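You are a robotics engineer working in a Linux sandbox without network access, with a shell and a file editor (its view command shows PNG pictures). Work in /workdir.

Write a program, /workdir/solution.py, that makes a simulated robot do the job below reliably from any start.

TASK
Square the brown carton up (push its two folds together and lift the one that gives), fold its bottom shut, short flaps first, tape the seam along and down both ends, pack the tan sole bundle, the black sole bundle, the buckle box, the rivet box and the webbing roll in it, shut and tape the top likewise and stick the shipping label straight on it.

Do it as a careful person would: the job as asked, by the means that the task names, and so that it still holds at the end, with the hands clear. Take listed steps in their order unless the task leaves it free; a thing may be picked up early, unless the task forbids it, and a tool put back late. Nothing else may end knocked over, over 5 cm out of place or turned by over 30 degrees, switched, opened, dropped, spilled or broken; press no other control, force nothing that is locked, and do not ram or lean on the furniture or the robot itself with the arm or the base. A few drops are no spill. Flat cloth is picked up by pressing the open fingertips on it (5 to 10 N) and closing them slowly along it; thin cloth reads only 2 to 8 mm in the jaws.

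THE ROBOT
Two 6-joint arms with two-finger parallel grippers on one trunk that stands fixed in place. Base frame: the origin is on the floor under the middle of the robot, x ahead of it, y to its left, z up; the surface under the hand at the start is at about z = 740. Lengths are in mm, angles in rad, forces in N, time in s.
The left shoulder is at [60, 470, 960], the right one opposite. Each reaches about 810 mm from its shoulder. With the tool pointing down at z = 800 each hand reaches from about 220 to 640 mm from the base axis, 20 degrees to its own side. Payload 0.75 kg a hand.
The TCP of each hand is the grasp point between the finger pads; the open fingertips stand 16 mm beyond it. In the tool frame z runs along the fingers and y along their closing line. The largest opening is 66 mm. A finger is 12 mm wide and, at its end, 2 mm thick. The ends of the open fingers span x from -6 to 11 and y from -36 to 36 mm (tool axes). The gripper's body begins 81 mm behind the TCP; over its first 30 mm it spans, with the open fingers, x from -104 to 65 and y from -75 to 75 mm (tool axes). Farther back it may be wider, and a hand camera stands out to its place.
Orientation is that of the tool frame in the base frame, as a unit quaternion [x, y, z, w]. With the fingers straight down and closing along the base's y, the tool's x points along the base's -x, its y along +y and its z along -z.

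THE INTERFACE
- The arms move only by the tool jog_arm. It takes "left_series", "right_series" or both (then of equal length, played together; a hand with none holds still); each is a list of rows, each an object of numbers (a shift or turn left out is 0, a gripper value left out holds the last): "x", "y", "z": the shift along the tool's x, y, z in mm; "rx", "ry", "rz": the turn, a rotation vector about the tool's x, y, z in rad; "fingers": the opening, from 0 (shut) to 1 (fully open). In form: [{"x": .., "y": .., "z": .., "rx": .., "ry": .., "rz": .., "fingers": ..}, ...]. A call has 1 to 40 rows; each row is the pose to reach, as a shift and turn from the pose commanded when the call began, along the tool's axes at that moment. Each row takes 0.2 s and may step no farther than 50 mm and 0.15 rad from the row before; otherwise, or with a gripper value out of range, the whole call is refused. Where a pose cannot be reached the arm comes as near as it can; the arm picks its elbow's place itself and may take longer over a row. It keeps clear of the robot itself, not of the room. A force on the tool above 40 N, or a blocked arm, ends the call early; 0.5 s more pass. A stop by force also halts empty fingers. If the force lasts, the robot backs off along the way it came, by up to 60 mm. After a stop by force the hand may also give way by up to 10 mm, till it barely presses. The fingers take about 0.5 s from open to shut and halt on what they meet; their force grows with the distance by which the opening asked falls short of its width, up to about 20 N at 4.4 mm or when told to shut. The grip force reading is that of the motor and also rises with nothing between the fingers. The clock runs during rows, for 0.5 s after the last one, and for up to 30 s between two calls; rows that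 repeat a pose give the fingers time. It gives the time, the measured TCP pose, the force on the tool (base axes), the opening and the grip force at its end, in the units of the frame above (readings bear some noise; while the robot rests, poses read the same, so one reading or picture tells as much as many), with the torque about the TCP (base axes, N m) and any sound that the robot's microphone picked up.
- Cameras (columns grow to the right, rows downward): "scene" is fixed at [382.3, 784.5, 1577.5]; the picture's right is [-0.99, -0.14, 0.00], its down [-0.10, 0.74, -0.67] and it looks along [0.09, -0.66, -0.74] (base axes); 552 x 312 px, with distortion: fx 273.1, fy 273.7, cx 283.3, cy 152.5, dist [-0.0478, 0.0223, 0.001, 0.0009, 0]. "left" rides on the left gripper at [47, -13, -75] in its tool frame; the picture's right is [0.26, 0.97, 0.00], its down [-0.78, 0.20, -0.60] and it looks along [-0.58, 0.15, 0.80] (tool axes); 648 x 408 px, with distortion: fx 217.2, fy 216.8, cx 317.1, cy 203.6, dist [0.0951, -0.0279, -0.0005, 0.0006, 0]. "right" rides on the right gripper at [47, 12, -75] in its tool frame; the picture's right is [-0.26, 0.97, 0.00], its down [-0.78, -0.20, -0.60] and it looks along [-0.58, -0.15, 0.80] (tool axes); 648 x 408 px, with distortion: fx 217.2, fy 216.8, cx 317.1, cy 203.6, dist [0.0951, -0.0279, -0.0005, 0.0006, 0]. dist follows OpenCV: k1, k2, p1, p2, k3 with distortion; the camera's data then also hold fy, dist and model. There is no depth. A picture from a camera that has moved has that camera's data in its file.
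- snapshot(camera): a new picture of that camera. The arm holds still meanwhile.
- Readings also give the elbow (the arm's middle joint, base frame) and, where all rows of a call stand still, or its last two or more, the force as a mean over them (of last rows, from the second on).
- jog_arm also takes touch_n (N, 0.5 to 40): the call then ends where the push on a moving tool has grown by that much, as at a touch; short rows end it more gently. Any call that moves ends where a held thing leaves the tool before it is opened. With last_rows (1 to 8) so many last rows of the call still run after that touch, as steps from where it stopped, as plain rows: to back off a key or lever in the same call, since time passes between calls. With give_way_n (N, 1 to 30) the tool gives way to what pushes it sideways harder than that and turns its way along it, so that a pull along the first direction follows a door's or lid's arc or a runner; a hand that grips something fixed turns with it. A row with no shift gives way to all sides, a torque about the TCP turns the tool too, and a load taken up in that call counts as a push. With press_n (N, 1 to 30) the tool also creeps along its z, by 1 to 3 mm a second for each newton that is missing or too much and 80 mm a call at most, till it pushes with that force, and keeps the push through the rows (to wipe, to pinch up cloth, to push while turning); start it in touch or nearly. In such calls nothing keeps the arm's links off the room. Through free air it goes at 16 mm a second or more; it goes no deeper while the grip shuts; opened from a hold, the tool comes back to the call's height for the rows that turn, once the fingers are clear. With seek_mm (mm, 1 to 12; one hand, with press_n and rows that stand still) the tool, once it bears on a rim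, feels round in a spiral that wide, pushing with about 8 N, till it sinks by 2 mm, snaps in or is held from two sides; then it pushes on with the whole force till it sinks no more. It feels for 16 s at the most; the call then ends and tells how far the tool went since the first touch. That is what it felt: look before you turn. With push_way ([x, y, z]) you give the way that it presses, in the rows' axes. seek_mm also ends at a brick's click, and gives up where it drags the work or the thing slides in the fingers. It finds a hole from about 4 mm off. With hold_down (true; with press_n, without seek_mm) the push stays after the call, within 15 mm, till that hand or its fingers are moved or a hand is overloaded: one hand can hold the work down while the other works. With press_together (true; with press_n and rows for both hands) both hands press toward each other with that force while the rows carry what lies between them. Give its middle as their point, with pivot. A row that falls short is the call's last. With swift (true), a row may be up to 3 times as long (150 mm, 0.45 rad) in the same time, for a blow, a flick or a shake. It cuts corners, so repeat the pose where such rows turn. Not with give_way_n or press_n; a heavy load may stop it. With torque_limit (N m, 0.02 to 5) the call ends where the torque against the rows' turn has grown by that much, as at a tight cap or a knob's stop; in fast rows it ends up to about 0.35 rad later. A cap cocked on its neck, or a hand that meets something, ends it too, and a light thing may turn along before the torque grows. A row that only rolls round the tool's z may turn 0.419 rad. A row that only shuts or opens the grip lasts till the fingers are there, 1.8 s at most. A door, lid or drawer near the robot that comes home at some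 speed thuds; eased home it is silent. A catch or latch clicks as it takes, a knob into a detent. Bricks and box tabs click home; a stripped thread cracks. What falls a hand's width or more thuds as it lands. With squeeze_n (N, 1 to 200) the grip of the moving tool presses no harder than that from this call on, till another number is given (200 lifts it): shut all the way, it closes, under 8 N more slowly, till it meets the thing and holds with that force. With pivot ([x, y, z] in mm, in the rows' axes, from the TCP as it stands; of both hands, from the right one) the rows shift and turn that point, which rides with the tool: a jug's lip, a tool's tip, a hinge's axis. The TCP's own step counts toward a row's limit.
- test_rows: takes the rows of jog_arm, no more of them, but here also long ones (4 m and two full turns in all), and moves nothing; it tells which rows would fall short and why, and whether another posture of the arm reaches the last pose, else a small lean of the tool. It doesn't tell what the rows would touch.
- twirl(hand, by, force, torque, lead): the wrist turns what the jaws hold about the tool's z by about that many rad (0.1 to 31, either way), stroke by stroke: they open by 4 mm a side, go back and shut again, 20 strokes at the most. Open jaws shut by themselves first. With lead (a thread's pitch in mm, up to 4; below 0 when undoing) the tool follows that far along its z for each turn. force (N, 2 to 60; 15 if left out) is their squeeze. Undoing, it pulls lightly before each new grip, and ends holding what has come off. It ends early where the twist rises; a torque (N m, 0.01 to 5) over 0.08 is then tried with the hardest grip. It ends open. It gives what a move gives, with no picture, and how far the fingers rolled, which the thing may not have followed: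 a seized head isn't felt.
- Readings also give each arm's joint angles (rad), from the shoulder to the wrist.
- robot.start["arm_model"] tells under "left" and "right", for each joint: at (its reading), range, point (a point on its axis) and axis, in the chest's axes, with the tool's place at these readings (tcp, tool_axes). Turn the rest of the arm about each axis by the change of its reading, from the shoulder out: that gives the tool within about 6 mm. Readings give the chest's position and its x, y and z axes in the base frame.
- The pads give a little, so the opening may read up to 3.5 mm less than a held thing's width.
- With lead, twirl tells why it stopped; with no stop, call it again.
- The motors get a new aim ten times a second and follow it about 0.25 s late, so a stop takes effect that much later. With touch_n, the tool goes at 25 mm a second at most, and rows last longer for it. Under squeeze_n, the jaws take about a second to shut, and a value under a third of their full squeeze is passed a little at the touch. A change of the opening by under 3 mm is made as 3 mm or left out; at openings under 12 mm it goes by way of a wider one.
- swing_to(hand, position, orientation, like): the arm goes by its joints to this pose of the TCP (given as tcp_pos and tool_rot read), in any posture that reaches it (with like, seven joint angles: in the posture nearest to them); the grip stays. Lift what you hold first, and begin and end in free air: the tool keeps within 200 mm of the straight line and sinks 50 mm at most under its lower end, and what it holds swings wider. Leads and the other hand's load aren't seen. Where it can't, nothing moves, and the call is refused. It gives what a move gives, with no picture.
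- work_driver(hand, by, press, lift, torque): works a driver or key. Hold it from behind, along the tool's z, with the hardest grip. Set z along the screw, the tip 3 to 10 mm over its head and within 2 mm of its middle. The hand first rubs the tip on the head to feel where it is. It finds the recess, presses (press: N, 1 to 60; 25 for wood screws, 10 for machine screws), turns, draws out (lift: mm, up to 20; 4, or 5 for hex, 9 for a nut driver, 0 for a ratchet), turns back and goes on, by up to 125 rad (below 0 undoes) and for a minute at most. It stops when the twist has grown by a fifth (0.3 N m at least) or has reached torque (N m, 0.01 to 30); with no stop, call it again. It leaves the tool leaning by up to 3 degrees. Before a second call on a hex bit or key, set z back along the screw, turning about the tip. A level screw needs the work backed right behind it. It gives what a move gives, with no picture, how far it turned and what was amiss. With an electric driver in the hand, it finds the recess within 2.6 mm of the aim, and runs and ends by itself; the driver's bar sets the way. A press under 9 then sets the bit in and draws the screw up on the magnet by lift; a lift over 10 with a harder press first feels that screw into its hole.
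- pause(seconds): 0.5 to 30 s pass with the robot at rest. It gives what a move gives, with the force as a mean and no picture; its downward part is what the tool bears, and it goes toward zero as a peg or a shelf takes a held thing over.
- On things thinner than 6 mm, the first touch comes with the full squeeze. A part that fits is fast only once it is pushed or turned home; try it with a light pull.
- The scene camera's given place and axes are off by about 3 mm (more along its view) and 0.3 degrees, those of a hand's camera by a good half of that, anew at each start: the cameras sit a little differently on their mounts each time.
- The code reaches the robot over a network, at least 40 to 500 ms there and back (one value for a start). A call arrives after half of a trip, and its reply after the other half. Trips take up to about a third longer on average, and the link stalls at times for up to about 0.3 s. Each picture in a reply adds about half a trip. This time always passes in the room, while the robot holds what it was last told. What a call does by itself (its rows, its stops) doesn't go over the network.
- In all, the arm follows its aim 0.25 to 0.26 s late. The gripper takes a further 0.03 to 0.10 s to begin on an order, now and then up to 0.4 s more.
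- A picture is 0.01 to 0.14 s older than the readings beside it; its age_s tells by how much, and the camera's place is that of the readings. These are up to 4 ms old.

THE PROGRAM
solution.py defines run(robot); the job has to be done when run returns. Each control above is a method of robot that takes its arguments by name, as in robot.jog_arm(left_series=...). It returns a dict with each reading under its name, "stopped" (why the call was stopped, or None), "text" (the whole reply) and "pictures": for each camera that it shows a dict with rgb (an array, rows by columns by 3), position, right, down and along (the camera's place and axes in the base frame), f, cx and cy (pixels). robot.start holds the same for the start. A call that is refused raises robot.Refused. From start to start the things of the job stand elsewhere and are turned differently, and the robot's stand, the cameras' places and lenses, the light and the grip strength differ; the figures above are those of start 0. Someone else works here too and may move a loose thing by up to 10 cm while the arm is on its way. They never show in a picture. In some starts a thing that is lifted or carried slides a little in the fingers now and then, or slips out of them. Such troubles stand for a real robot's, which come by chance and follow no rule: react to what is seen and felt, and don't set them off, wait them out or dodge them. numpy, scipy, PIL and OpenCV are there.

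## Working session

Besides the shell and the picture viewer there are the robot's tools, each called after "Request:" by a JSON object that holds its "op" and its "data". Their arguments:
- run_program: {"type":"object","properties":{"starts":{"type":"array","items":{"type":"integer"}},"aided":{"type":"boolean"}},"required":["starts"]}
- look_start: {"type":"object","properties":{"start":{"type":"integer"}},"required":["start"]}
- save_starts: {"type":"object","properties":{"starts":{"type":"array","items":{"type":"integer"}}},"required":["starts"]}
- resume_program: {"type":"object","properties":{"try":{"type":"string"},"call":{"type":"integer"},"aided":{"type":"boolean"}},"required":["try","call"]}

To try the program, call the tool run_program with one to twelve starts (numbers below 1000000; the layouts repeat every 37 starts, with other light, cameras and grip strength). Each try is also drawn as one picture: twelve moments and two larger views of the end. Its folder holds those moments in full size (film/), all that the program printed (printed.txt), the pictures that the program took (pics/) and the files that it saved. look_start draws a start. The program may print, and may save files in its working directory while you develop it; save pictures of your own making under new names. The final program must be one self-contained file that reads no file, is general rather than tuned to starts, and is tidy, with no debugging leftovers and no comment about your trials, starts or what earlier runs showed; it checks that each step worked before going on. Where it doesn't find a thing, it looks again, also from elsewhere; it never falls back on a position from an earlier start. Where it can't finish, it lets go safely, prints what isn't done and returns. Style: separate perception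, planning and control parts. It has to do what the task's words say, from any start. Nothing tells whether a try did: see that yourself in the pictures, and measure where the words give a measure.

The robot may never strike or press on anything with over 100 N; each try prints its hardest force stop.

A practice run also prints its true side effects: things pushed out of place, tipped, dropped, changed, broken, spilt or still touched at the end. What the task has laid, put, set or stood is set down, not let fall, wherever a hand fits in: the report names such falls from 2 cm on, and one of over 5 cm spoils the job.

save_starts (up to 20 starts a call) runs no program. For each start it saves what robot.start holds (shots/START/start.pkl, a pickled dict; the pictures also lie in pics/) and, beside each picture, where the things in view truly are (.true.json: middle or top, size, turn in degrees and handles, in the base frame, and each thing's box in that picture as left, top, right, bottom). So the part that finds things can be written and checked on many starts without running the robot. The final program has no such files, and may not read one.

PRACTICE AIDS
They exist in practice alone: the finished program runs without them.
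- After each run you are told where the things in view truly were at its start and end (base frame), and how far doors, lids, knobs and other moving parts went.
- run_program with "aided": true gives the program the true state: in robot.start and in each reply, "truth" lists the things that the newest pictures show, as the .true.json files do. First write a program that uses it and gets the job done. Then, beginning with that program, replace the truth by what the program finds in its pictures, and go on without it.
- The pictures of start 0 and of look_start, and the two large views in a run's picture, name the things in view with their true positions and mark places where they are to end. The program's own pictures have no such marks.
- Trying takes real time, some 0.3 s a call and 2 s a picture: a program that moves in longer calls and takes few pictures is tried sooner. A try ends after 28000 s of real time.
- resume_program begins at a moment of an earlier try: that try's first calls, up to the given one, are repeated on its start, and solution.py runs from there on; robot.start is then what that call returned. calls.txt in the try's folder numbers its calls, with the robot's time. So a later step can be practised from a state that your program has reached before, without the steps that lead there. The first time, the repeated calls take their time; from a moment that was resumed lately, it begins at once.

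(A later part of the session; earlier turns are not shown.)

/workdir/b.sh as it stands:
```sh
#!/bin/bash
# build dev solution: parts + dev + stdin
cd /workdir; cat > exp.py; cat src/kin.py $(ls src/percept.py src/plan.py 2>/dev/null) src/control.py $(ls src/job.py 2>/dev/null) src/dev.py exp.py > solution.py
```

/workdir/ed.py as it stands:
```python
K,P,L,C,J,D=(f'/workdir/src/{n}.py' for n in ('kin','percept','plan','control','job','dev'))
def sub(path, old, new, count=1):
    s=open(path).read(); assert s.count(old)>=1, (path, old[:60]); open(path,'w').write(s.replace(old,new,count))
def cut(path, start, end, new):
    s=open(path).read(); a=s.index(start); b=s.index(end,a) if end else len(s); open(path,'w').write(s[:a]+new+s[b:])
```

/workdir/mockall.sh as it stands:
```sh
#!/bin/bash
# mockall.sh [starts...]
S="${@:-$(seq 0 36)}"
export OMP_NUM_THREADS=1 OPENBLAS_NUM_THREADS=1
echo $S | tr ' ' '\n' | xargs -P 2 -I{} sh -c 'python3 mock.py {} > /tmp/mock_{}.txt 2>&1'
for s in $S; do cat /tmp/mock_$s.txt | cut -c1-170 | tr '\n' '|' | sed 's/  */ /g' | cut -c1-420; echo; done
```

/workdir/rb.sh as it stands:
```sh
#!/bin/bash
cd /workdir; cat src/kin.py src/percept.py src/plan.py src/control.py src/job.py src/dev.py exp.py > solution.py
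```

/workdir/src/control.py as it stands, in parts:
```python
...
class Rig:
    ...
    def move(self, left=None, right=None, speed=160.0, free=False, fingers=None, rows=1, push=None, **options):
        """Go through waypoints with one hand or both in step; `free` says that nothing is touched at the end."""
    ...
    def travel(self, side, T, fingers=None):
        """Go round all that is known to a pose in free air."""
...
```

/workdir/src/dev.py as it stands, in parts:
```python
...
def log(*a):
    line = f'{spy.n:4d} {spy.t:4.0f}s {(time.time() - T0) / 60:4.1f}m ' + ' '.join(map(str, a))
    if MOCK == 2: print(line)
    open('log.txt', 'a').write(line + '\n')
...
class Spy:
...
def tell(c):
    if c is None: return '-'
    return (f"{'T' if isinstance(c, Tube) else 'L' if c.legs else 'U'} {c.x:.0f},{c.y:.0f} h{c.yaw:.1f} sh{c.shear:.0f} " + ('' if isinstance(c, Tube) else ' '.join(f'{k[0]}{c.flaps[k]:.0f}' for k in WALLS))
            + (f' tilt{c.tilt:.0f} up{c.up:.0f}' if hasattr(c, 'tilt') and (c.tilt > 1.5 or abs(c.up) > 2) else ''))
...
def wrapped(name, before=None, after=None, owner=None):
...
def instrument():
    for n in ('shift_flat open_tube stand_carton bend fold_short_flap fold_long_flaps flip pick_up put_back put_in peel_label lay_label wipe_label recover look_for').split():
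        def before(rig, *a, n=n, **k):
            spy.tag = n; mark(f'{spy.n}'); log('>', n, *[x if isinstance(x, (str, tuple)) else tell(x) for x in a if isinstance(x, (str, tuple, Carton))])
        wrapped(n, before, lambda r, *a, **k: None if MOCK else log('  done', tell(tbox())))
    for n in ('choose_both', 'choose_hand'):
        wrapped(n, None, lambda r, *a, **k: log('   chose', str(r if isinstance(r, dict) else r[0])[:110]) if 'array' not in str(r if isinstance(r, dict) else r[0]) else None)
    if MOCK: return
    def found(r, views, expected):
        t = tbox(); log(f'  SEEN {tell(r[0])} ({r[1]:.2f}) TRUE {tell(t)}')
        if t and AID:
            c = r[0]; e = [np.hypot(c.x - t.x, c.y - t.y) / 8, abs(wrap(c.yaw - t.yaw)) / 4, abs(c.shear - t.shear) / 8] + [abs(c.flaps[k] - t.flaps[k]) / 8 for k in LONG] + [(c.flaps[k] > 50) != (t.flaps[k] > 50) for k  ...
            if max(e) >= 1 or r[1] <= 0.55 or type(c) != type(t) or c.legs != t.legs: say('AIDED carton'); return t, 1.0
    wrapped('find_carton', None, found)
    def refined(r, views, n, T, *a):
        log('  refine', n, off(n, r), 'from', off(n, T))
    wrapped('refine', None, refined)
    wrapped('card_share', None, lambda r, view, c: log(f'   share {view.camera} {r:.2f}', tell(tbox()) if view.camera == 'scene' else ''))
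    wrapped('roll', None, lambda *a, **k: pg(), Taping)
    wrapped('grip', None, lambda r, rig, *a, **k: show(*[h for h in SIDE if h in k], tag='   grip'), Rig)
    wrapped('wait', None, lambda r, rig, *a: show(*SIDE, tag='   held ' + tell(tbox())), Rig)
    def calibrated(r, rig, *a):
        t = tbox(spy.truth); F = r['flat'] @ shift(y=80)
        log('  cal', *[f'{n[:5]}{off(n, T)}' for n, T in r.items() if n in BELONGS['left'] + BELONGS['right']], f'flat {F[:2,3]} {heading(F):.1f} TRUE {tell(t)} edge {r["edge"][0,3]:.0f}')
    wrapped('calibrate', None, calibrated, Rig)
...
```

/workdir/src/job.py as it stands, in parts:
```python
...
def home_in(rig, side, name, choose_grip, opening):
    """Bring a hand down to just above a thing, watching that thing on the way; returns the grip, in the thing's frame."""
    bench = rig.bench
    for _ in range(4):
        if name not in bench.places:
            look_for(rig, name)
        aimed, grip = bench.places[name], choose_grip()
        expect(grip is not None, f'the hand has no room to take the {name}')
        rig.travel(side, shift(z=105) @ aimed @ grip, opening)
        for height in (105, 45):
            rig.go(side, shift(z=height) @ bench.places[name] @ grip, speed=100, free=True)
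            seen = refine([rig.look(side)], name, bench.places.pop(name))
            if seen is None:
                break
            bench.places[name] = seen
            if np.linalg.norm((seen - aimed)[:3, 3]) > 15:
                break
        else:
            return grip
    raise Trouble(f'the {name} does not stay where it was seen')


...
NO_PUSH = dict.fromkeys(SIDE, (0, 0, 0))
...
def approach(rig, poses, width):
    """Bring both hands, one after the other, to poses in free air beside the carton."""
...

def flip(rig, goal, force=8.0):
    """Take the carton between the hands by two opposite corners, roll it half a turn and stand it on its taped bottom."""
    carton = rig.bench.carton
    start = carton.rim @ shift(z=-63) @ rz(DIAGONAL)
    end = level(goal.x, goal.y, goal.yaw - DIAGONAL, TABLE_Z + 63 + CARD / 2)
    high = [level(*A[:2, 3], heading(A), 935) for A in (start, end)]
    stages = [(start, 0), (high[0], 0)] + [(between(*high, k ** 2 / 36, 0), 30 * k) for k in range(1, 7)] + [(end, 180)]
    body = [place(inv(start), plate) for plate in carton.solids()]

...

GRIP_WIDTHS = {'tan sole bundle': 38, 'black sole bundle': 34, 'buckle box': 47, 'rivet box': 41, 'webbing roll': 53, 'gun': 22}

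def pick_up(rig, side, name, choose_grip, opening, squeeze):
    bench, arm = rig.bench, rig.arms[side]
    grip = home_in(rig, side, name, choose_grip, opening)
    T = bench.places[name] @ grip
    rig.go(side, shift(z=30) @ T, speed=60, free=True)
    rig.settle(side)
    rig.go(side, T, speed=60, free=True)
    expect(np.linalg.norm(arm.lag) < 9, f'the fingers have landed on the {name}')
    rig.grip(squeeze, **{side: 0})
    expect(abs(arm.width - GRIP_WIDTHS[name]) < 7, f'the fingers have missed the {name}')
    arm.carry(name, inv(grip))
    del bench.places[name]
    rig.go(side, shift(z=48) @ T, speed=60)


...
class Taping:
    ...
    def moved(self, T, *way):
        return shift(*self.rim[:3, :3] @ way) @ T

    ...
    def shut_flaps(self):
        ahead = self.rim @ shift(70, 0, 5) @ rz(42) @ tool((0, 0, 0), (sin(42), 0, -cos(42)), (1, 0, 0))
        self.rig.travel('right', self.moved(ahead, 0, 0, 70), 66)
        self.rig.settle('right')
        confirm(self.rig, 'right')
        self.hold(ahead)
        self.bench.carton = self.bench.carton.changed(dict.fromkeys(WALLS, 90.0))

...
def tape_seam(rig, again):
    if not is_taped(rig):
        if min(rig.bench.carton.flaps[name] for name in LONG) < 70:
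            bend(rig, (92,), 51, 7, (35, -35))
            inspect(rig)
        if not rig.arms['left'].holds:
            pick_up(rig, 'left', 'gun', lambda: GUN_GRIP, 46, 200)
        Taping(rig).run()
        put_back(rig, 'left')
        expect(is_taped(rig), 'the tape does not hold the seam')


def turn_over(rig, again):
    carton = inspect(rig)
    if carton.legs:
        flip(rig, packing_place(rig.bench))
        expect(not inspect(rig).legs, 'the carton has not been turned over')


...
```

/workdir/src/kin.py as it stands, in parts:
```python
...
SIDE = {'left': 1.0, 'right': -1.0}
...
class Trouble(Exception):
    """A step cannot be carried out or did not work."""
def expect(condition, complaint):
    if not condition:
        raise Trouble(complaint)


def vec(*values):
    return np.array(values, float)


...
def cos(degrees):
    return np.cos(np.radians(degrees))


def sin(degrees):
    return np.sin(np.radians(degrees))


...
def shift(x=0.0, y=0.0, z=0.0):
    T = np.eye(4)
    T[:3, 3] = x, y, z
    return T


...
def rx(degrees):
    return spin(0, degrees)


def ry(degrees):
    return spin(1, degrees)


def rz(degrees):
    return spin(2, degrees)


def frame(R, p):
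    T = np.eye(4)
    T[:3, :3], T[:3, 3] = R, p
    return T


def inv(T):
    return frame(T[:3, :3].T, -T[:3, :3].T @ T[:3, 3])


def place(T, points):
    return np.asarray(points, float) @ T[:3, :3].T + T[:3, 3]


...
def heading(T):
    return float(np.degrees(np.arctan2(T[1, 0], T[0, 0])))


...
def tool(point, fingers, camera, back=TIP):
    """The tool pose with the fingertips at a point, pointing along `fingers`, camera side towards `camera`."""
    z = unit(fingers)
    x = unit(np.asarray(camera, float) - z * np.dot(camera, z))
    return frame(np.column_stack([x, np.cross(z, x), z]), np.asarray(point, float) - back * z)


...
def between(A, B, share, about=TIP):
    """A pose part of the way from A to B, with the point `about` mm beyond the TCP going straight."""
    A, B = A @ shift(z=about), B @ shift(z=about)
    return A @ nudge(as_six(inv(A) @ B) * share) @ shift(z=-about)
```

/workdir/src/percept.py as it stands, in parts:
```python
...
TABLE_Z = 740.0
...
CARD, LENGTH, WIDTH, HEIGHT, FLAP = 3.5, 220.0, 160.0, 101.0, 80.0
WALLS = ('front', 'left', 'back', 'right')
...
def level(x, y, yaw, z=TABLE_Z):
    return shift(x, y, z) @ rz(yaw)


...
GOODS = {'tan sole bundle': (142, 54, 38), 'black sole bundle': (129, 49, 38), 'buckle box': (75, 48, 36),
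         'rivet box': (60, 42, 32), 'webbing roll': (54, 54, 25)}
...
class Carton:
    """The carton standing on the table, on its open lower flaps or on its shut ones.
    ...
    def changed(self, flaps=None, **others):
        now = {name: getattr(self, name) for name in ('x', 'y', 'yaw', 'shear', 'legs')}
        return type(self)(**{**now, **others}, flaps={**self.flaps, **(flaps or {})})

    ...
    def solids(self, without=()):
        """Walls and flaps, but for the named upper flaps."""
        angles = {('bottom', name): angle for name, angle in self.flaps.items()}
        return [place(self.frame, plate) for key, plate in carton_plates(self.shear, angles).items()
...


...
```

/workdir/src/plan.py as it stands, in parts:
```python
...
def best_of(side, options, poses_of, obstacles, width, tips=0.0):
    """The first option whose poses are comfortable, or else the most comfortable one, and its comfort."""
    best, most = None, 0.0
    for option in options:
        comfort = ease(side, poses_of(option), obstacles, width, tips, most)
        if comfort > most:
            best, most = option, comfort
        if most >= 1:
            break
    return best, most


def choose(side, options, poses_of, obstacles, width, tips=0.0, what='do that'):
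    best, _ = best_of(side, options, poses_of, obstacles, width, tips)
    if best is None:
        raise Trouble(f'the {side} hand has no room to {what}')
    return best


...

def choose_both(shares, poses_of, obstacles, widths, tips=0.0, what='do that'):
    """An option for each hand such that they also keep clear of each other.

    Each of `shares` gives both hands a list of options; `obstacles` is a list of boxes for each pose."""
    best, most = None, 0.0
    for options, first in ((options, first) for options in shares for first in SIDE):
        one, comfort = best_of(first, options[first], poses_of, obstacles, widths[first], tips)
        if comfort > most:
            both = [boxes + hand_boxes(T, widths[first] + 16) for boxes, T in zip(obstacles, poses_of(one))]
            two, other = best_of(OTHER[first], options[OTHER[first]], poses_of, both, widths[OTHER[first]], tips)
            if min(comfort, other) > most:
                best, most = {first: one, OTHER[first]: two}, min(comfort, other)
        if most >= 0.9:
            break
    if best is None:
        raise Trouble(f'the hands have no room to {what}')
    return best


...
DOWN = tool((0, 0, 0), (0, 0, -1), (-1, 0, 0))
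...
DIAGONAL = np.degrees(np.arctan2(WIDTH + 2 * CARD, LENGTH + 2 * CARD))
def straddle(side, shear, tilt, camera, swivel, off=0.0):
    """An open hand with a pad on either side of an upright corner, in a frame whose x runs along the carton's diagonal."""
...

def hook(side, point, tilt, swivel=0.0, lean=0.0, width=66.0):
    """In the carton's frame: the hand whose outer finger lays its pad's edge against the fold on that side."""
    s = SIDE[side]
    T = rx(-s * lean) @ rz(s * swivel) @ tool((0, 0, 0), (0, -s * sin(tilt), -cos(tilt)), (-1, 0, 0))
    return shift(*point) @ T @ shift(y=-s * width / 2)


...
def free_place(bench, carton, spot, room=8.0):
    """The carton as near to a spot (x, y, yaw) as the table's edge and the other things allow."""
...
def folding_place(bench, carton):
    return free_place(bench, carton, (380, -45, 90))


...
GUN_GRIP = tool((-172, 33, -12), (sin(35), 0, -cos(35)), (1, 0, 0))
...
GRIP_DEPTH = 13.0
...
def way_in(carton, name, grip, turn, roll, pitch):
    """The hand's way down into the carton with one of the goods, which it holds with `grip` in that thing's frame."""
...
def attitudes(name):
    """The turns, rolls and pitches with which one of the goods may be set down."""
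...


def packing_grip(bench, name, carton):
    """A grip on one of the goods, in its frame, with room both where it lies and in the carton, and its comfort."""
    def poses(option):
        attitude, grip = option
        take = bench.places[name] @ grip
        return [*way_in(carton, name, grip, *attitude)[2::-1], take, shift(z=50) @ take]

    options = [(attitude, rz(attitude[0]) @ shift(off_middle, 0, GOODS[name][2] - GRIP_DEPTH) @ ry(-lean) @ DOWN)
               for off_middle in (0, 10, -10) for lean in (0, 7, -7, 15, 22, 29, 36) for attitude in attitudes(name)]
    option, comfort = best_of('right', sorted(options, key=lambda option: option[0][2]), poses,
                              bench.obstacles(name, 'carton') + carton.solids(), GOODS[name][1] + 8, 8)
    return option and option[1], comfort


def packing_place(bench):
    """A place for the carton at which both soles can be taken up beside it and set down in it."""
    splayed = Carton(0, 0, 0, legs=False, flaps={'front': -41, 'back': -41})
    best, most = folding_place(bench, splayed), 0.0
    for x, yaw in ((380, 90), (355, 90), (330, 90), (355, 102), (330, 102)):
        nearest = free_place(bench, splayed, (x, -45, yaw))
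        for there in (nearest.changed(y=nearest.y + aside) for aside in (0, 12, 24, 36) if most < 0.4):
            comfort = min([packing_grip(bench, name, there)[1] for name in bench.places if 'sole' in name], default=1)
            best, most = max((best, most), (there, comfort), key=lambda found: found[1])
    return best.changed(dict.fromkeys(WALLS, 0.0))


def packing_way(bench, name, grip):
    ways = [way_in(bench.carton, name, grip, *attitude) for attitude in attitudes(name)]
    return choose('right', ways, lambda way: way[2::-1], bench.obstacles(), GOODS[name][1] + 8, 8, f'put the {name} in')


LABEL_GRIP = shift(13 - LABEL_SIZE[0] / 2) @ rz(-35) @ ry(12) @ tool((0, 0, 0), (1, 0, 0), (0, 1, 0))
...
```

```bash
cd /workdir && python3 - <<'E'
from ed import *
cut(L,"def packing_grip(","def packing_way(",'''def packing_grip(bench, name, carton):
    """How to take one of the goods with room both where it lies and in the carton, and the comfort of that.

    The way is told by how the jaws will cant the thing, and by the grip in the thing's frame."""
    def poses(option):
        attitude, cant, grip = option
        take = bench.places[name] @ cant @ grip
        return [take, shift(z=50) @ take, *way_in(carton, name, grip, *attitude)[2::-1]]

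    options = [(attitude, shift(z=20 * abs(sin(cant))) @ rx(cant),
                rz(attitude[0]) @ shift(off_middle, 0, GOODS[name][2] - GRIP_DEPTH) @ ry(-lean) @ DOWN)
               for cant in (0, 9, -9) for off_middle in (0, 10, -10)[:1 if cant else 3] for lean in (0, 7, -7, 15, 22, 29, 36)
               for attitude in attitudes(name)]
    option, comfort = best_of('right', sorted(options, key=lambda option: option[0][2]), poses,
                              bench.obstacles(name, 'carton') + carton.solids(), GOODS[name][1] + 8, 8)
    return option and option[1:], comfort


def packing_place(bench):
    """A place for the carton at which both soles can be taken up beside it and set down in it."""
    splayed = Carton(0, 0, 0, legs=False, flaps={'front': -41, 'back': -41})
    best, most = folding_place(bench, splayed), 0.0
    for x in (380, 355, 330):
        nearest = free_place(bench, splayed, (x, -45, 90))
        for there in (nearest.changed(y=nearest.y + aside) for aside in (0, 10, 20, 30) if most < 0.4):
            comfort = min([packing_grip(bench, name, there)[1] for name in bench.places if 'sole' in name], default=1)
            best, most = max((best, most), (there, comfort), key=lambda found: found[1])
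    return best.changed(dict.fromkeys(WALLS, 0.0))


''')
sub(J,"""        aimed, grip = bench.places[name], choose_grip()
        expect(grip is not None, f'the hand has no room to take the {name}')
""","""        aimed, taking = bench.places[name], choose_grip()
        expect(taking is not None, f'the hand has no room to take the {name}')
        grip = taking[0] @ taking[1]
""")
sub(J,"            return grip\n    raise","            return taking\n    raise")
sub(J,"returns the grip, in the thing's frame.","returns the chosen cant and grip.")
sub(J,"""    grip = home_in(rig, side, name, choose_grip, opening)
    T = bench.places[name] @ grip""","""    cant, grip = home_in(rig, side, name, choose_grip, opening)
    T = bench.places[name] @ cant @ grip""")
sub(J,"lambda: GUN_GRIP, 46","lambda: (np.eye(4), GUN_GRIP), 46")
sub(J,"""        ahead = self.rim @ shift(70, 0, 5) @ rz(42) @ tool((0, 0, 0), (sin(42), 0, -cos(42)), (1, 0, 0))
        self.rig.travel('right', self.moved(ahead, 0, 0, 70), 66)""","""        ahead = choose('right', [self.rim @ shift(along, 0, 5) @ rz(42) @ tool((0, 0, 0), (sin(tilt), 0, -cos(tilt)), (1, 0, 0))
                                 for tilt in (42, 52) for along in (70, 50)],
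                       lambda T: [self.moved(T, 0, 0, 70), T], self.bench.obstacles('carton'), 66, what='hold the flaps down')
        self.rig.travel('right', self.moved(ahead, 0, 0, 70), 66)""")
cut(J,"def flip(","GRIP_WIDTHS =",'''def flip(rig, goals, force=8.0):
    """Take the carton between the hands by two opposite corners, roll it half a turn and stand it on its taped bottom."""
    bench, carton = rig.bench, rig.bench.carton
    plans = []
    for goal in goals:
        plans.append((goal, *plan_flip(bench, carton, goal)))
        if plans[-1][-1] > 0.35:
            break
    goal, stages, hands, comfort = max(plans, key=lambda plan: plan[-1])
    expect(comfort > 0, 'the hands have no room to turn the carton over')
    start, end = stages[0][0], stages[-1][0]

    def both(stages, off=0.0):
        return {side: [flipping(carton, stage, hands[side], off) for stage in stages] for side in SIDE}

    def pushes(stage):
        return {side: -SIDE[side] * force * stage[0][:3, 0] + vec(0, 0, 0.6) for side in SIDE}

    approach(rig, {side: poses[0] for side, poses in both(stages[:1], 30).items()}, 66)
    rig.move(**both(stages[:1]), speed=40)
    rig.move(**both(stages[:1]), push=pushes(stages[0]))
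    expect(abs((rig.arms['left'].lag - rig.arms['right'].lag) @ start[:3, 0]) < 18, 'the hands have missed the corners')
    for k in (2, 4, 6, 8):
        rig.set_down = both(stages[k - 1::-1] if k < 6 else stages[k - 1:])
        bench.carton = carton if k < 6 else goal
        rig.move(**both(stages[k - 1:k + 1]), speed=100, push=pushes(stages[k]))
    rig.set_down = both(stages[-1:])
    rig.move(**both([(shift(z=12) @ end, 180)]), speed=80)
    rig.set_down = {}
    rig.move(**both([(shift(z=-2) @ end, 180)]), speed=25)
    rig.move(**both(stages[-1:], 30), speed=60, push=NO_PUSH)


''')
sub(L,"def hook(side, point",'''def flipping(carton, stage, option, off=0.0):
    """A hand on its corner while the carton's diagonal has a pose and the carton is rolled about it."""
    (diagonal, roll), (side, way, camera, tilts, swivel) = stage, option
    return diagonal @ rx(way * roll) @ straddle(side, carton.shear, np.interp(roll, (0, 180), tilts), camera, swivel, off)


def plan_flip(bench, carton, goal):
    """The stages of turning the carton over, an option for each hand, and their comfort."""
    start = carton.rim @ shift(z=-63) @ rz(DIAGONAL)
    end = level(goal.x, goal.y, goal.yaw - DIAGONAL, TABLE_Z + 63 + CARD / 2)
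    high = [level(*A[:2, 3], heading(A), 935) for A in (start, end)]
    stages = ([(between(start, high[0], share, 0), 0) for share in (0, 0.5)]
              + [(between(*high, k ** 2 / 36, 0), 30 * k) for k in range(7)]
              + [(between(high[1], end, share, 0), 180) for share in (0.25, 0.5, 1)])
    body = [place(inv(start), plate) for plate in carton.solids()]
    shares = [{side: [(side, way, camera, tilts, swivel) for swivel in (0, -8, 8) for camera in (1, -1)
                      for tilts in ((25, -35), (15, -40), (35, -40), (35, -30))] for side in SIDE} for way in (1, -1)]
    obstacles = [bench.obstacles('carton') + [place(A @ rx(roll), plate) for plate in body] * (roll % 180 == 0)
                 for A, roll in stages]
    return stages, *best_pair(shares, lambda option: [flipping(carton, stage, option, 18) for stage in stages], obstacles,
                              dict.fromkeys(SIDE, 66))


def hook(side, point''')
sub(L,"def choose_both(shares, poses_of, obstacles, widths, tips=0.0, what='do that'):\n    \"\"\"An option for each hand such that they also keep clear of each other.","def best_pair(shares, poses_of, obstacles, widths, tips=0.0):\n    \"\"\"An option for each hand such that they also keep clear of each other, and their comfort.")
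sub(L,"""    if best is None:
        raise Trouble(f'the hands have no room to {what}')
    return best
""","""    return best, most


def choose_both(shares, poses_of, obstacles, widths, tips=0.0, what='do that'):
    best, _ = best_pair(shares, poses_of, obstacles, widths, tips)
    expect(best is not None, f'the hands have no room to {what}')
    return best
""")
sub(L,"""    if best is None:
        raise Trouble(f'the {side} hand has no room to {what}')
""","""    expect(best is not None, f'the {side} hand has no room to {what}')
""")
sub(J,"        flip(rig, packing_place(rig.bench))","""        spot = packing_place(rig.bench)
        flip(rig, [spot] + [free_place(rig.bench, spot, (x, -45, yaw)) for yaw in (90, 102, 114) for x in (380, 420)])""")
sub(D,"for n in ('choose_both', 'choose_hand'):","""wrapped('plan_flip', None, lambda r, b, c, goal: log('   flip to', tell(goal), r[1], f'{r[2]:.2f}'))
    for n in ('choose_both', 'choose_hand'):""")
E
./rb.sh; time ./mockall.sh 7 14 16 18 28 1| grep -v '^$'; grep -h "flip to" /tmp/m{1,7,14,16,18,28}/log.txt | cut -c1-200
```

```text
[7] 432 finished| calls 434 sim 1065s cpu 22s|
[14] 449 finished| calls 451 sim 1114s cpu 28s|
[16] 444 finished| calls 446 sim 1096s cpu 22s|
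[18] 433 finished| calls 435 sim 1072s cpu 24s|
[28] 426 finished| calls 428 sim 1080s cpu 24s|
[1] 411 finished| calls 413 sim 1035s cpu 19s|
 165  405s  0.1m    flip to U 380,-45 h90.0 sh90 f0 l0 b0 r0 {'left': ('left', 1, -1, (15, -40), -8), 'right': ('right', 1, -1, (25, -35), -8)} 0.72
 185  438s  0.2m    flip to U 380,5 h90.0 sh90 f0 l0 b0 r0 {'left': ('left', 1, -1, (15, -40), 0), 'right': ('right', 1, -1, (35, -30), -8)} 0.51
 187  445s  0.2m    flip to U 330,50 h90.0 sh90 f0 l0 b0 r0 None 0.00
 187  445s  0.2m    flip to U 380,40 h90.0 sh90 f0 l0 b0 r0 {'left': ('left', 1, -1, (15, -40), 0), 'right': ('right', 1, -1, (35, -30), -8)} 0.17
 187  445s  0.2m    flip to U 420,40 h90.0 sh90 f0 l0 b0 r0 {'left': ('left', 1, -1, (15, -40), -8), 'right': ('right', 1, -1, (35, -30), -8)} 0.72
 185  438s  0.1m    flip to U 370,-15 h90.0 sh90 f0 l0 b0 r0 {'left': ('left', -1, 1, (15, -40), 0), 'right': ('right', -1, 1, (15, -40), -8)} 0.04
 185  438s  0.2m    flip to U 370,-25 h90.0 sh90 f0 l0 b0 r0 {'left': ('left', -1, 1, (15, -40), 0), 'right': ('right', -1, 1, (15, -40), -8)} 0.06
 185  438s  0.2m    flip to U 405,-20 h90.0 sh90 f0 l0 b0 r0 {'left': ('left', 1, -1, (25, -35), -8), 'right': ('right', 1, -1, (25, -35), -8)} 0.72
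 185  441s  0.2m    flip to U 420,-10 h90.0 sh90 f0 l0 b0 r0 {'left': ('left', 1, -1, (15, -40), -8), 'right': ('right', 1, -1, (25, -35), -8)} 0.72
 166  412s  0.2m    flip to U 355,10 h90.0 sh90 f0 l0 b0 r0 None 0.00
 166  412s  0.2m    flip to U 380,0 h90.0 sh90 f0 l0 b0 r0 {'left': ('left', 1, -1, (15, -40), 0), 'right': ('right', 1, -1, (35, -30), -8)} 0.56
real	1m12.201s
user	2m19.980s
sys	0m0.228s
```

```bash
cd /workdir
./b.sh <<'E'
AID=True
E
time ./mockall.sh | grep -v '^$' | grep -v finished
```

```text
real	6m38.012s
user	12m54.317s
sys	0m1.695s
```

Request:
{"op": "run_program", "data": {"starts": [1,3,7], "aided": true}}

```text
start 1: the program ran to its end; ended at 1234 s after 650 calls; force stops 0; side effects: none; picture: runs/073_start1/film.png
truly, at the start (base frame, mm): tan sole bundle middle [405.0, -250.0, 768.0], turned -87.0 degrees; brown carton inside top [395.0, 100.0, 823.0], turned -90.0 degrees; black sole bundle middle [405.0, -340.0, 768.0], turned -87.0 degrees; buckle box middle [560.0, -242.0, 767.0], turned -94.0 degrees; rivet box middle [560.0, -320.0, 765.0], turned -94.0 degrees; webbing roll middle [545.0, -403.0, 761.0], turned -90.0 degrees; shipping label middle [525.0, 460.0, 824.0], turned -90.0 degrees; brown carton right bottom flap middle [353.0, -90.0, 745.0], turned to -0.0 degrees (shut 90.0, open 0.0); brown carton back bottom flap middle [349.0, -60.0, 751.0], turned to 0.0 degrees (shut 90.0, open 0.0); brown carton back wall middle [440.0, -60.0, 751.0], turned to 178.0 degrees (shut 90.0, open 0.0); sample board middle [470.0, -325.0, 744.0], turned -90.0 degrees; brown carton left bottom flap middle [353.0, 130.0, 748.0], turned to 0.0 degrees (shut 90.0, open 0.0); brown carton front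 bottom flap middle [349.0, 100.0, 742.0], turned to 0.0 degrees (shut 90.0, open 0.0); brown carton back top flap middle [531.0, -60.0, 751.0], turned to 0.0 degrees (shut 90.0, open 0.0); brown carton left wall middle [440.0, 130.0, 748.0], turned to 2.0 degrees (shut 90.0, open 0.0); brown carton left top flap middle [527.0, 130.0, 748.0], turned to 0.0 degrees (shut 90.0, open 0.0)
truly, at the end (base frame, mm): brown carton middle [397.0, -139.0, 792.0], turned -159.0 degrees; shipping label middle [350.0, -26.0, 845.0], turned -71.0 degrees; red tape gun middle [461.0, 310.0, 778.0], turned 0.0 degrees; tape and label board middle [460.0, 385.0, 744.0], turned -90.0 degrees; sample board middle [470.0, -325.0, 744.0], turned -90.0 degrees; brown carton front top flap middle [383.0, -102.0, 843.0], turned to 90.2 degrees (shut 90.0, open 0.0); label feeder middle [551.0, 460.0, 786.0], turned -90.0 degrees; brown carton back top flap middle [351.0, -26.0, 843.0], turned to 90.2 degrees (shut 90.0, open 0.0); brown carton left top flap middle [433.0, -38.0, 839.0], turned to 89.9 degrees (shut 90.0, open 0.0)
truly, parts that move: brown carton right bottom flap turns from 90 (shut) to 0 (open) degrees: -0 at the start, -0.4 to 141.1 on the way, 89.7 at the end; brown carton back bottom flap turns from 90 (shut) to 0 (open) degrees: 0 at the start, -5.7 to 90.3 on the way, 90 at the end; brown carton back wall turns from 90 (shut) to 0 (open) degrees: 178 at the start, 45 to 178 on the way, 90.9 at the end; brown carton left bottom flap turns from 90 (shut) to 0 (open) degrees: 0 at the start, 0 to 136.8 on the way, 89.7 at the end; brown carton front bottom flap turns from 90 (shut) to 0 (open) degrees: 0 at the start, -0.8 to 90.3 on the way, 90.1 at the end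; brown carton back top flap turns from 90 (shut) to 0 (open) degrees: 0 at the start, -77.4 to 90.3 on the way, 90.2 at the end; brown carton left wall turns from 90 (shut) to 0 (open) degrees: 2 at the start, 2 to 135 on the way, 89.1 at the end; brown carton left top flap turns from 90 (shut) to 0 (open) degrees: 0 at the start, 0 to 135.2 on the way, 89.9 at the end
82 Trouble: the right hand has missed the flap
153 AIDED carton
648 finished

start 3: the program ran to its end; ended at 757 s after 423 calls; force stops 0; side effects: none; picture: runs/073_start3/film.png
truly, at the start (base frame, mm): tan sole bundle middle [402.0, -287.0, 768.0], turned -89.0 degrees; brown carton inside top [408.0, 59.0, 823.0], turned -99.0 degrees; black sole bundle middle [398.0, -377.0, 768.0], turned -89.0 degrees; buckle box middle [557.0, -286.0, 767.0], turned -96.0 degrees; rivet box middle [554.0, -364.0, 765.0], turned -96.0 degrees; webbing roll middle [535.0, -446.0, 761.0], turned -92.0 degrees; shipping label middle [525.0, 410.0, 824.0], turned -90.0 degrees; brown carton left bottom flap middle [370.0, 95.0, 748.0], turned to 0.0 degrees (shut 90.0, open 0.0); brown carton front bottom flap middle [362.0, 66.0, 742.0], turned to 0.0 degrees (shut 90.0, open 0.0); brown carton left wall middle [457.0, 82.0, 748.0], turned to 2.0 degrees (shut 90.0, open 0.0); brown carton right wall middle [422.0, -136.0, 745.0], turned to 2.0 degrees (shut 90.0, open 0.0); brown carton back wall middle [427.0, -106.0, 751.0], turned to 178.0 degrees (shut 90.0, open 0.0); brown carton back bottom flap middle [337.0, -92.0, 751.0], turned to 0.0 degrees (shut 90.0, open 0.0); brown carton right top flap middle [509.0, -149.0, 745.0], turned to -0.0 degrees (shut 90.0,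 open 0.0); brown carton back top flap middle [517.0, -120.0, 751.0], turned to 0.0 degrees (shut 90.0, open 0.0); brown carton left top flap middle [543.0, 68.0, 748.0], turned to 0.0 degrees (shut 90.0, open 0.0)
truly, at the end (base frame, mm): tan sole bundle middle [402.0, -287.0, 768.0], turned -89.0 degrees; black sole bundle middle [398.0, -377.0, 768.0], turned -89.0 degrees; buckle box middle [557.0, -286.0, 767.0], turned -96.0 degrees; rivet box middle [554.0, -364.0, 765.0], turned -96.0 degrees; webbing roll middle [535.0, -446.0, 761.0], turned -92.0 degrees; shipping label middle [525.0, 410.0, 824.0], turned -90.0 degrees; brown carton right bottom flap middle [308.0, -197.0, 918.0], turned to 87.5 degrees (shut 90.0, open 0.0); brown carton right wall middle [307.0, -237.0, 869.0], turned to 90.0 degrees (shut 90.0, open 0.0); brown carton back bottom flap middle [362.0, -129.0, 946.0], turned to 53.0 degrees (shut 90.0, open 0.0); brown carton front bottom flap middle [263.0, -122.0, 943.0], turned to 53.1 degrees (shut 90.0, open 0.0); brown carton right top flap middle [309.0, -236.0, 782.0], turned to 1.7 degrees (shut 90.0, open 0.0); brown carton back wall middle [396.0, -131.0, 872.0], turned to 90.0 degrees (shut 90.0, open 0.0); red tape gun middle [455.0, 275.0, 778.0], turned -12.0 degrees; sample board middle [464.0, -365.0, 744.0], turned -92.0 degrees; tape and label board middle [460.0, 335.0, 744.0], turned -90.0 degrees; brown carton left bottom flap middle [318.0, -54.0, 918.0], turned to 87.4 degrees (shut 90.0, open 0.0)
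truly, parts that move: brown carton left bottom flap turns from 90 (shut) to 0 (open) degrees: 0 at the start, 0 to 130.5 on the way, 87.4 at the end; brown carton front bottom flap turns from 90 (shut) to 0 (open) degrees: 0 at the start, -2.7 to 90.3 on the way, 53.1 at the end; brown carton left wall turns from 90 (shut) to 0 (open) degrees: 2 at the start, 2 to 135 on the way, 90 at the end; brown carton right wall turns from 90 (shut) to 0 (open) degrees: 2 at the start, 2 to 135 on the way, 90 at the end; brown carton back wall turns from 90 (shut) to 0 (open) degrees: 178 at the start, 45 to 178 on the way, 90 at the end; brown carton back bottom flap turns from 90 (shut) to 0 (open) degrees: 0 at the start, -5.8 to 90.3 on the way, 53 at the end; brown carton right top flap turns from 90 (shut) to 0 (open) degrees: -0 at the start, -0 to 2.5 on the way, 1.7 at the end; brown carton back top flap turns from 90 (shut) to 0 (open) degrees: 0 at the start, -0.9 to 2.5 on the way, 1.5 at the end
172 AIDED carton
249 Trouble: the left hand finds no clear way to [ 271. -161. 1060.]
266 AIDED carton
305 Trouble: the left arm cannot reach [ 305. -283. 1060.]
322 AIDED carton
359 Trouble: the left arm cannot reach [ 296. -300. 1060.]
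374 AIDED carton
410 Trouble: the left arm cannot reach [ 295. -304. 1060.]
421 GAVE UP taping the bottom

start 7: the program ran to its end; ended at 1369 s after 713 calls; force stops 0; side effects: none; picture: runs/073_start7/film.png
truly, at the start (base frame, mm): brown carton middle [413.0, 151.0, 742.0], turned -92.0 degrees; tan sole bundle middle [364.0, -173.0, 768.0], turned -88.0 degrees; brown carton inside top [368.0, 152.0, 823.0], turned -92.0 degrees; black sole bundle middle [363.0, -263.0, 768.0], turned -88.0 degrees; buckle box middle [519.0, -167.0, 767.0], turned -95.0 degrees; rivet box middle [518.0, -245.0, 765.0], turned -95.0 degrees; webbing roll middle [503.0, -328.0, 761.0], turned -91.0 degrees; shipping label middle [525.0, 510.0, 824.0], turned -90.0 degrees; brown carton left bottom flap middle [327.0, 183.0, 748.0], turned to 0.0 degrees (shut 90.0, open 0.0); brown carton left wall middle [414.0, 181.0, 748.0], turned to 2.0 degrees (shut 90.0, open 0.0); brown carton front bottom flap middle [322.0, 153.0, 742.0], turned to 0.0 degrees (shut 90.0, open 0.0); brown carton left top flap middle [501.0, 178.0, 748.0], turned to 0.0 degrees (shut 90.0, open 0.0); brown carton front top flap middle [504.0, 148.0, 742.0], turned to 0.0 degrees (shut 90.0, open 0.0); red tape gun middle [454.0, 360.0, 778.0], turned 0.0 degrees; brown carton back bottom flap middle [317.0, -6.0, 751.0], turned to 0.0 degrees (shut 90.0, open 0.0); brown carton back wall middle [408.0, -9.0, 751.0], turned to 178.0 degrees (shut 90.0, open 0.0)
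truly, at the end (base frame, mm): brown carton middle [473.0, -52.0, 792.0], turned -129.0 degrees; shipping label middle [377.0, 22.0, 845.0], turned -42.0 degrees; red tape gun middle [458.0, 358.0, 778.0], turned 0.0 degrees; tape and label board middle [460.0, 435.0, 744.0], turned -90.0 degrees; sample board middle [429.0, -272.0, 744.0], turned -88.0 degrees; label feeder middle [551.0, 510.0, 786.0], turned -90.0 degrees; brown carton right top flap middle [364.0, -55.0, 839.0], turned to 90.0 degrees (shut 90.0, open 0.0); brown carton right wall middle [338.0, -87.0, 792.0], turned to 89.9 degrees (shut 90.0, open 0.0); brown carton left top flap middle [454.0, 55.0, 839.0], turned to 90.0 degrees (shut 90.0, open 0.0); brown carton back top flap middle [377.0, 26.0, 843.0], turned to 90.2 degrees (shut 90.0, open 0.0); brown carton back wall middle [346.0, 52.0, 792.0], turned to 90.1 degrees (shut 90.0, open 0.0); brown carton left wall middle [480.0, 87.0, 792.0], turned to 89.9 degrees (shut 90.0, open 0.0); brown carton front top flap middle [441.0, -26.0, 843.0], turned to 90.2 degrees (shut 90.0, open 0.0)
truly, parts that move: brown carton left bottom flap turns from 90 (shut) to 0 (open) degrees: 0 at the start, 0 to 138.5 on the way, 89.7 at the end; brown carton left wall turns from 90 (shut) to 0 (open) degrees: 2 at the start, 2 to 135 on the way, 89.9 at the end; brown carton front bottom flap turns from 90 (shut) to 0 (open) degrees: 0 at the start, -1.7 to 90.3 on the way, 90.1 at the end; brown carton left top flap turns from 90 (shut) to 0 (open) degrees: 0 at the start, 0 to 135.9 on the way, 90 at the end; brown carton front top flap turns from 90 (shut) to 0 (open) degrees: 0 at the start, -74.6 to 90.3 on the way, 90.2 at the end; brown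 carton back bottom flap turns from 90 (shut) to 0 (open) degrees: 0 at the start, -5.8 to 90.3 on the way, 90 at the end; brown carton back wall turns from 90 (shut) to 0 (open) degrees: 178 at the start, 45 to 178 on the way, 90.1 at the end; brown carton back top flap turns from 90 (shut) to 0 (open) degrees: 0 at the start, -79 to 90.3 on the way, 90.2 at the end
117 Trouble: the right hand has missed the flap
196 AIDED carton
711 finished
```

```bash
cd /workdir; cut -c1-190 runs/073_start1/log.txt | grep -v "share\|roller\|refine\|grip\|chose" | sed 's/  */ /g' | head -130
```

```text
 0 0s 0.0m == 0 finding the things
 24 34s 0.6m cal flat [442.4 100.5] -0.2 TRUE T 440,100 h0.0 sh2 edge 253
 32 51s 1.0m cal gun[1, 0, 0, 1] label[1, 0, 0, 0] rivet[2, 1, 0, 0] webbi[2, 2, 0, 0] tan s[2, 1, 0, 0] black[2, 1, 0, 0] flat [441.7 101.7] 0.2 TRUE T 440,100 h0.0 sh2 edge 251
 32 51s 1.0m > look_for buckle box
 34 60s 1.1m done T 440,100 h-0.0 sh2 
 34 60s 1.1m == 1 squaring the carton up
 34 60s 1.1m > open_tube
 63 106s 1.9m held T 449,-23 h-0.2 sh135 l tip[400 222 840] lag[ 1 0 -1] F[ 3 -1 -1] w66 r tip[432 9 877] lag[0 2 0] F[-2 -4 12] w66
 69 116s 2.1m done T 453,-22 h-0.8 sh56 
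 74 123s 2.2m SEEN T 454,-21 h-1.0 sh57 (0.77) TRUE T 453,-22 h-0.8 sh56 
 74 123s 2.2m > stand_carton L 380,-45 h90.0 sh80 f0 l0 b0 r0
 82 143s 2.4m TROUBLE the right hand has missed the flap ['square_up', 'stand_carton', 'pinch']
 82 143s 2.4m > recover
 86 148s 2.5m done T 518,-21 h-20.8 sh56 
 93 163s 2.7m SEEN T 518,-20 h-20.6 sh56 (0.92) TRUE T 518,-21 h-20.8 sh56 
 93 163s 2.7m > stand_carton L 380,-45 h90.0 sh80 f0 l0 b0 r0
 106 195s 3.2m done L 379,-41 h89.9 sh78 f1 l0 b-0 r-0
 112 204s 3.3m SEEN L 381,-40 h90.5 sh79 f2 l-1 b-0 r-0 (0.80) TRUE L 379,-41 h89.9 sh78 f1 l0 b-0 r-0
 112 204s 3.3m == 2 folding the bottom shut
 112 204s 3.3m > fold_short_flap right
 124 233s 3.9m held L 387,-27 h91.6 sh86 f-0 l0 b-0 r141 l tip[305 33 971] lag[3 0 0] F[0 2 0] w3 r tip[ 352 -106 887] lag[-1 -3 -2] F[0 5 9] w0
 127 237s 3.9m done L 382,-29 h90.1 sh88 f1 l0 b-0 r81
 133 250s 4.1m SEEN L 384,-28 h90.6 sh88 f0 l-3 b-0 r73 (0.85) TRUE L 382,-29 h90.1 sh88 f1 l0 b-0 r81
 133 250s 4.1m > fold_short_flap left
 144 276s 4.6m held L 388,-27 h88.4 sh92 f-0 l137 b-0 r81 l tip[344 49 886] lag[ 3 9 -5] F[ 2 -4 3] w0 r tip[306 -88 970] lag[ 3 -1 -1] F[2 0 4] w3
 147 281s 4.7m done L 386,-24 h89.4 sh92 f-0 l78 b-0 r81
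 153 293s 4.9m SEEN L 382,-26 h84.2 sh89 f0 l73 b-1 r73 (0.57) TRUE L 386,-24 h89.4 sh92 f-0 l78 b-0 r81
 153 293s 4.9m AIDED carton
 153 293s 4.9m > fold_long_flaps L 385,-18 h45.0 sh92 f60 l60 b60 r60
 183 345s 5.9m held L 385,-22 h89.9 sh91 f67 l89 b70 r89 l tip[426 56 937] lag[1 2 1] F[ 1 -1 3] w3 r tip[ 345 -101 940] lag[-1 2 3] F[-6 0 1] w3
 188 354s 6.0m done L 383,-18 h50.2 sh90 f36 l86 b40 r86
 195 360s 6.1m SEEN L 385,-17 h50.8 sh90 f35 l85 b38 r85 (0.80) TRUE L 383,-18 h50.2 sh90 f36 l86 b40 r86
 195 360s 6.1m == 3 taping the bottom
 195 360s 6.1m > bend (92,) (35, -35)
 204 382s 6.5m held L 383,-17 h50.4 sh90 f90 l90 b90 r90 l tip[388 21 924] lag[-1 0 2] F[-1 1 11] w0 r tip[384 -58 924] lag[ 4 -2 2] F[ 3 -1 13] w0
 205 384s 6.5m done L 382,-17 h50.9 sh89 f50 l88 b50 r88
 212 396s 6.7m SEEN L 383,-17 h51.6 sh89 f50 l85 b50 r85 (0.82) TRUE L 382,-17 h51.0 sh89 f50 l88 b50 r88
 212 396s 6.7m > pick_up left gun
 222 415s 6.9m done L 382,-17 h51.0 sh89 f50 l88 b50 r88
 236 444s 7.5m !! heard: rip
 237 446s 7.6m !! heard: rip
 238 447s 7.6m !! heard: rip
 240 451s 7.7m !! heard: rip
 241 453s 7.7m !! heard: rip
 248 470s 8.1m !! heard: rip, rip, rip, rip
 249 474s 8.2m !! heard: rip
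 253 482s 8.4m !! heard: rip
 254 485s 8.4m !! heard: rip
 262 499s 8.7m > put_back left
 263 508s 8.9m !! heard: snap
 271 517s 9.1m done L 381,-20 h51.8 sh89 f90 l90 b90 r90
 277 532s 9.3m SEEN L 381,-19 h52.3 sh89 f87 l90 b87 r90 (0.92) TRUE L 381,-20 h51.8 sh89 f90 l90 b90 r90
 277 532s 9.3m == 4 turning the carton over
 277 532s 9.3m > flip
 277 532s 9.3m flip to U 380,-45 h90.0 sh90 f0 l0 b0 r0 {'left': ('left', 1, -1, (25, -35), -8), 'right': ('right', 1, -1, (25, -35), -8)} 0.71
 293 565s 9.8m done U 377,-49 h93.2 sh91 f1 l0 b-0 r0
 298 575s 10.0m SEEN U 378,-48 h93.3 sh91 f1 l-4 b-1 r-2 (0.79) TRUE U 377,-49 h93.2 sh91 f1 l0 b-0 r0
 298 575s 10.0m == 5 opening the top wide
 298 575s 10.0m > bend (-80,)
 309 597s 10.3m held U 380,-44 h94.8 sh91 f-77 l0 b-77 r0 l tip[233 -61 862] lag[12 3 0] F[4 0 6] w36 r tip[532 -25 864] lag[-3 8 1] F[-5 -2 4] w36
 310 599s 10.3m done U 377,-46 h93.6 sh91 f-42 l0 b-42 r0
 317 611s 10.5m SEEN U 378,-46 h93.6 sh91 f-41 l-2 b-41 r-5 (0.76) TRUE U 377,-46 h93.6 sh91 f-42 l0 b-42 r0
 317 611s 10.5m == 6 packing the goods
 318 615s 10.5m > pick_up right tan sole bundle
 329 630s 10.8m done U 377,-46 h93.6 sh91 f-42 l0 b-42 r0
 329 630s 10.8m > put_in
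 335 640s 11.0m MOVED tan sole bundle [ 0. 5. -4.] [373.0, 12.0, 767.0] -86.0 0
 336 641s 11.1m done U 376,-48 h93.9 sh91 f-42 l0 b-42 r0
 336 641s 11.1m > pick_up right black sole bundle
 347 657s 11.3m done U 376,-47 h93.9 sh91 f-42 l0 b-42 r0
 347 657s 11.3m > put_in
 355 669s 11.5m MOVED black sole bundle [ 1. -1. -7.] [382.0, -99.0, 767.0] -85.0 2
 356 670s 11.6m done U 376,-47 h93.9 sh91 f-42 l0 b-42 r0
 356 670s 11.6m > pick_up right buckle box
 366 684s 11.8m done U 376,-48 h93.9 sh91 f-42 l0 b-42 r0
 366 684s 11.8m > put_in
 372 693s 12.0m MOVED buckle box [ 0. -1. -14.] [414.0, -44.0, 762.0] -87.0 0
 373 695s 12.0m done U 376,-48 h93.9 sh91 f-42 l0 b-42 r0
 373 695s 12.0m > pick_up right rivet box
 384 710s 12.2m done U 376,-49 h93.9 sh91 f-42 l0 b-42 r0
 384 710s 12.2m > put_in
 393 723s 12.5m MOVED rivet box [ 0. -1. -14.] [337.0, -50.0, 760.0] -87.0 0
 394 725s 12.5m done U 376,-48 h93.8 sh91 f-42 l0 b-42 r0
 394 725s 12.5m > pick_up right webbing roll
 400 732s 12.6m MOVED webbing roll [-2. 17. 1.] [543.0, -386.0, 762.0] -90.0 0
 400 732s 12.6m > look_for webbing roll
 401 735s 12.7m MOVED webbing roll [-10. 69. -1.] [533.0, -317.0, 761.0] -85.0 0
 402 735s 12.7m done U 376,-48 h93.9 sh91 f-42 l0 b-42 r0
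 412 748s 12.9m done U 376,-49 h93.9 sh91 f-42 l0 b-42 r0
 412 748s 12.9m > put_in
 421 760s 13.1m MOVED webbing roll [ 0. 0. -6.] [400.0, -46.0, 792.0] -80.0 0
 422 762s 13.1m done U 376,-48 h93.9 sh91 f-42 l0 b-42 r0
 422 762s 13.1m == 7 shutting the top
 427 769s 13.2m SEEN U 377,-48 h94.0 sh91 f-41 l-3 b-41 r-2 (0.79) TRUE U 376,-48 h93.9 sh91 f-42 l0 b-42 r0
 427 769s 13.2m > bend (20, -15)
 439 793s 13.6m held U 378,-48 h91.0 sh91 f20 l0 b23 r0 l tip[415 -44 896] lag[ 2 3 -7] F[ 8 -3 -2] w54 r tip[342 -51 907] lag[ 2 -3 -2] F[-5 -3 -1] w54
 442 800s 13.8m held U 378,-49 h91.0 sh91 f-18 l0 b-17 r0 l tip[504 -35 901] lag[ 5 5 -3] F[-9 6 0] w54 r tip[256 -62 890] lag[ 0 -1 -3] F[ 5 4 -1] w54
 443 801s 13.8m done U 378,-49 h90.9 sh91 f-5 l0 b-5 r0
 450 814s 14.0m SEEN U 379,-49 h91.1 sh91 f-5 l-4 b-5 r0 (0.77) TRUE U 378,-49 h90.9 sh91 f-5 l0 b-5 r0
 450 814s 14.0m > fold_short_flap right
 460 840s 14.6m held U 381,-47 h92.1 sh91 f-6 l0 b-5 r135 l tip[294 7 893] lag[ 3 -1 1] F[0 3 1] w3 r tip[ 339 -123 809] lag[ 1 -5 -4] F[-1 4 8] w0
 463 844s 14.7m done U 381,-48 h91.9 sh91 f-5 l0 b-5 r77
 469 856s 14.9m SEEN U 382,-48 h92.1 sh91 f-4 l-5 b-5 r73 (0.79) TRUE U 381,-48 h91.9 sh91 f-5 l0 b-5 r77
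 469 856s 14.9m > fold_short_flap left
 483 885s 15.6m held U 386,-50 h90.3 sh91 f-5 l135 b-5 r77 l tip[339 22 807] lag[-1 5 -6] F[-1 -4 7] w0 r tip[ 302 -112 892] lag[3 1 0] F[ 1 -3 1] w3
 486 890s 15.7m done U 385,-49 h90.8 sh91 f-5 l77 b-5 r77
 493 903s 15.9m SEEN U 386,-48 h91.0 sh92 f-5 l73 b-6 r73 (0.78) TRUE U 385,-49 h90.8 sh91 f-5 l77 b-5 r77
 493 903s 15.9m > fold_long_flaps U 385,-18 h45.0 sh92 f60 l60 b60 r60
 521 954s 17.3m held U 384,-50 h91.7 sh91 f67 l89 b70 r89 l tip[423 30 859] lag[0 0 0] F[ 3 -1 4] w2 r tip[ 347 -127 861] lag[-2 1 3] F[-6 -2 2] w3
 526 962s 17.6m done U 382,-19 h51.6 sh91 f31 l87 b37 r86
 533 969s 17.7m SEEN U 383,-19 h52.2 sh91 f31 l85 b37 r85 (0.83) TRUE U 382,-19 h51.6 sh91 f31 l87 b37 r86
 533 969s 17.7m == 8 taping the top
 533 969s 17.7m > bend (92,) (35, -35)
 544 991s 18.1m held U 383,-22 h50.5 sh91 f90 l90 b90 r90 l tip[389 17 844] lag[2 0 0] F[-2 5 8] w0 r tip[389 -60 846] lag[ 8 -3 2] F[3 0 9] w0
 545 993s 18.2m done U 383,-22 h50.6 sh91 f50 l88 b50 r88
 552 1003s 18.4m SEEN U 383,-22 h51.1 sh91 f50 l85 b51 r85 (0.81) TRUE U 383,-22 h50.6 sh91 f50 l88 b50 r88
 552 1003s 18.4m > pick_up left gun
 564 1023s 18.7m done U 383,-22 h50.6 sh91 f50 l88 b50 r88
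 579 1051s 19.7m !! heard: rip
 580 1053s 19.7m !! heard: rip
 581 1054s 19.8m !! heard: rip
 583 1058s 20.0m !! heard: rip
 584 1060s 20.0m !! heard: rip
 591 1078s 20.7m !! heard: rip, rip, rip, rip
 592 1082s 20.9m !! heard: rip
 596 1090s 21.2m !! heard: rip
 597 1092s 21.3m !! heard: rip, rip
 598 1095s 21.4m !! heard: snap, rip
 605 1106s 21.8m > put_back left
 606 1115s 22.0m !! heard: snap
```

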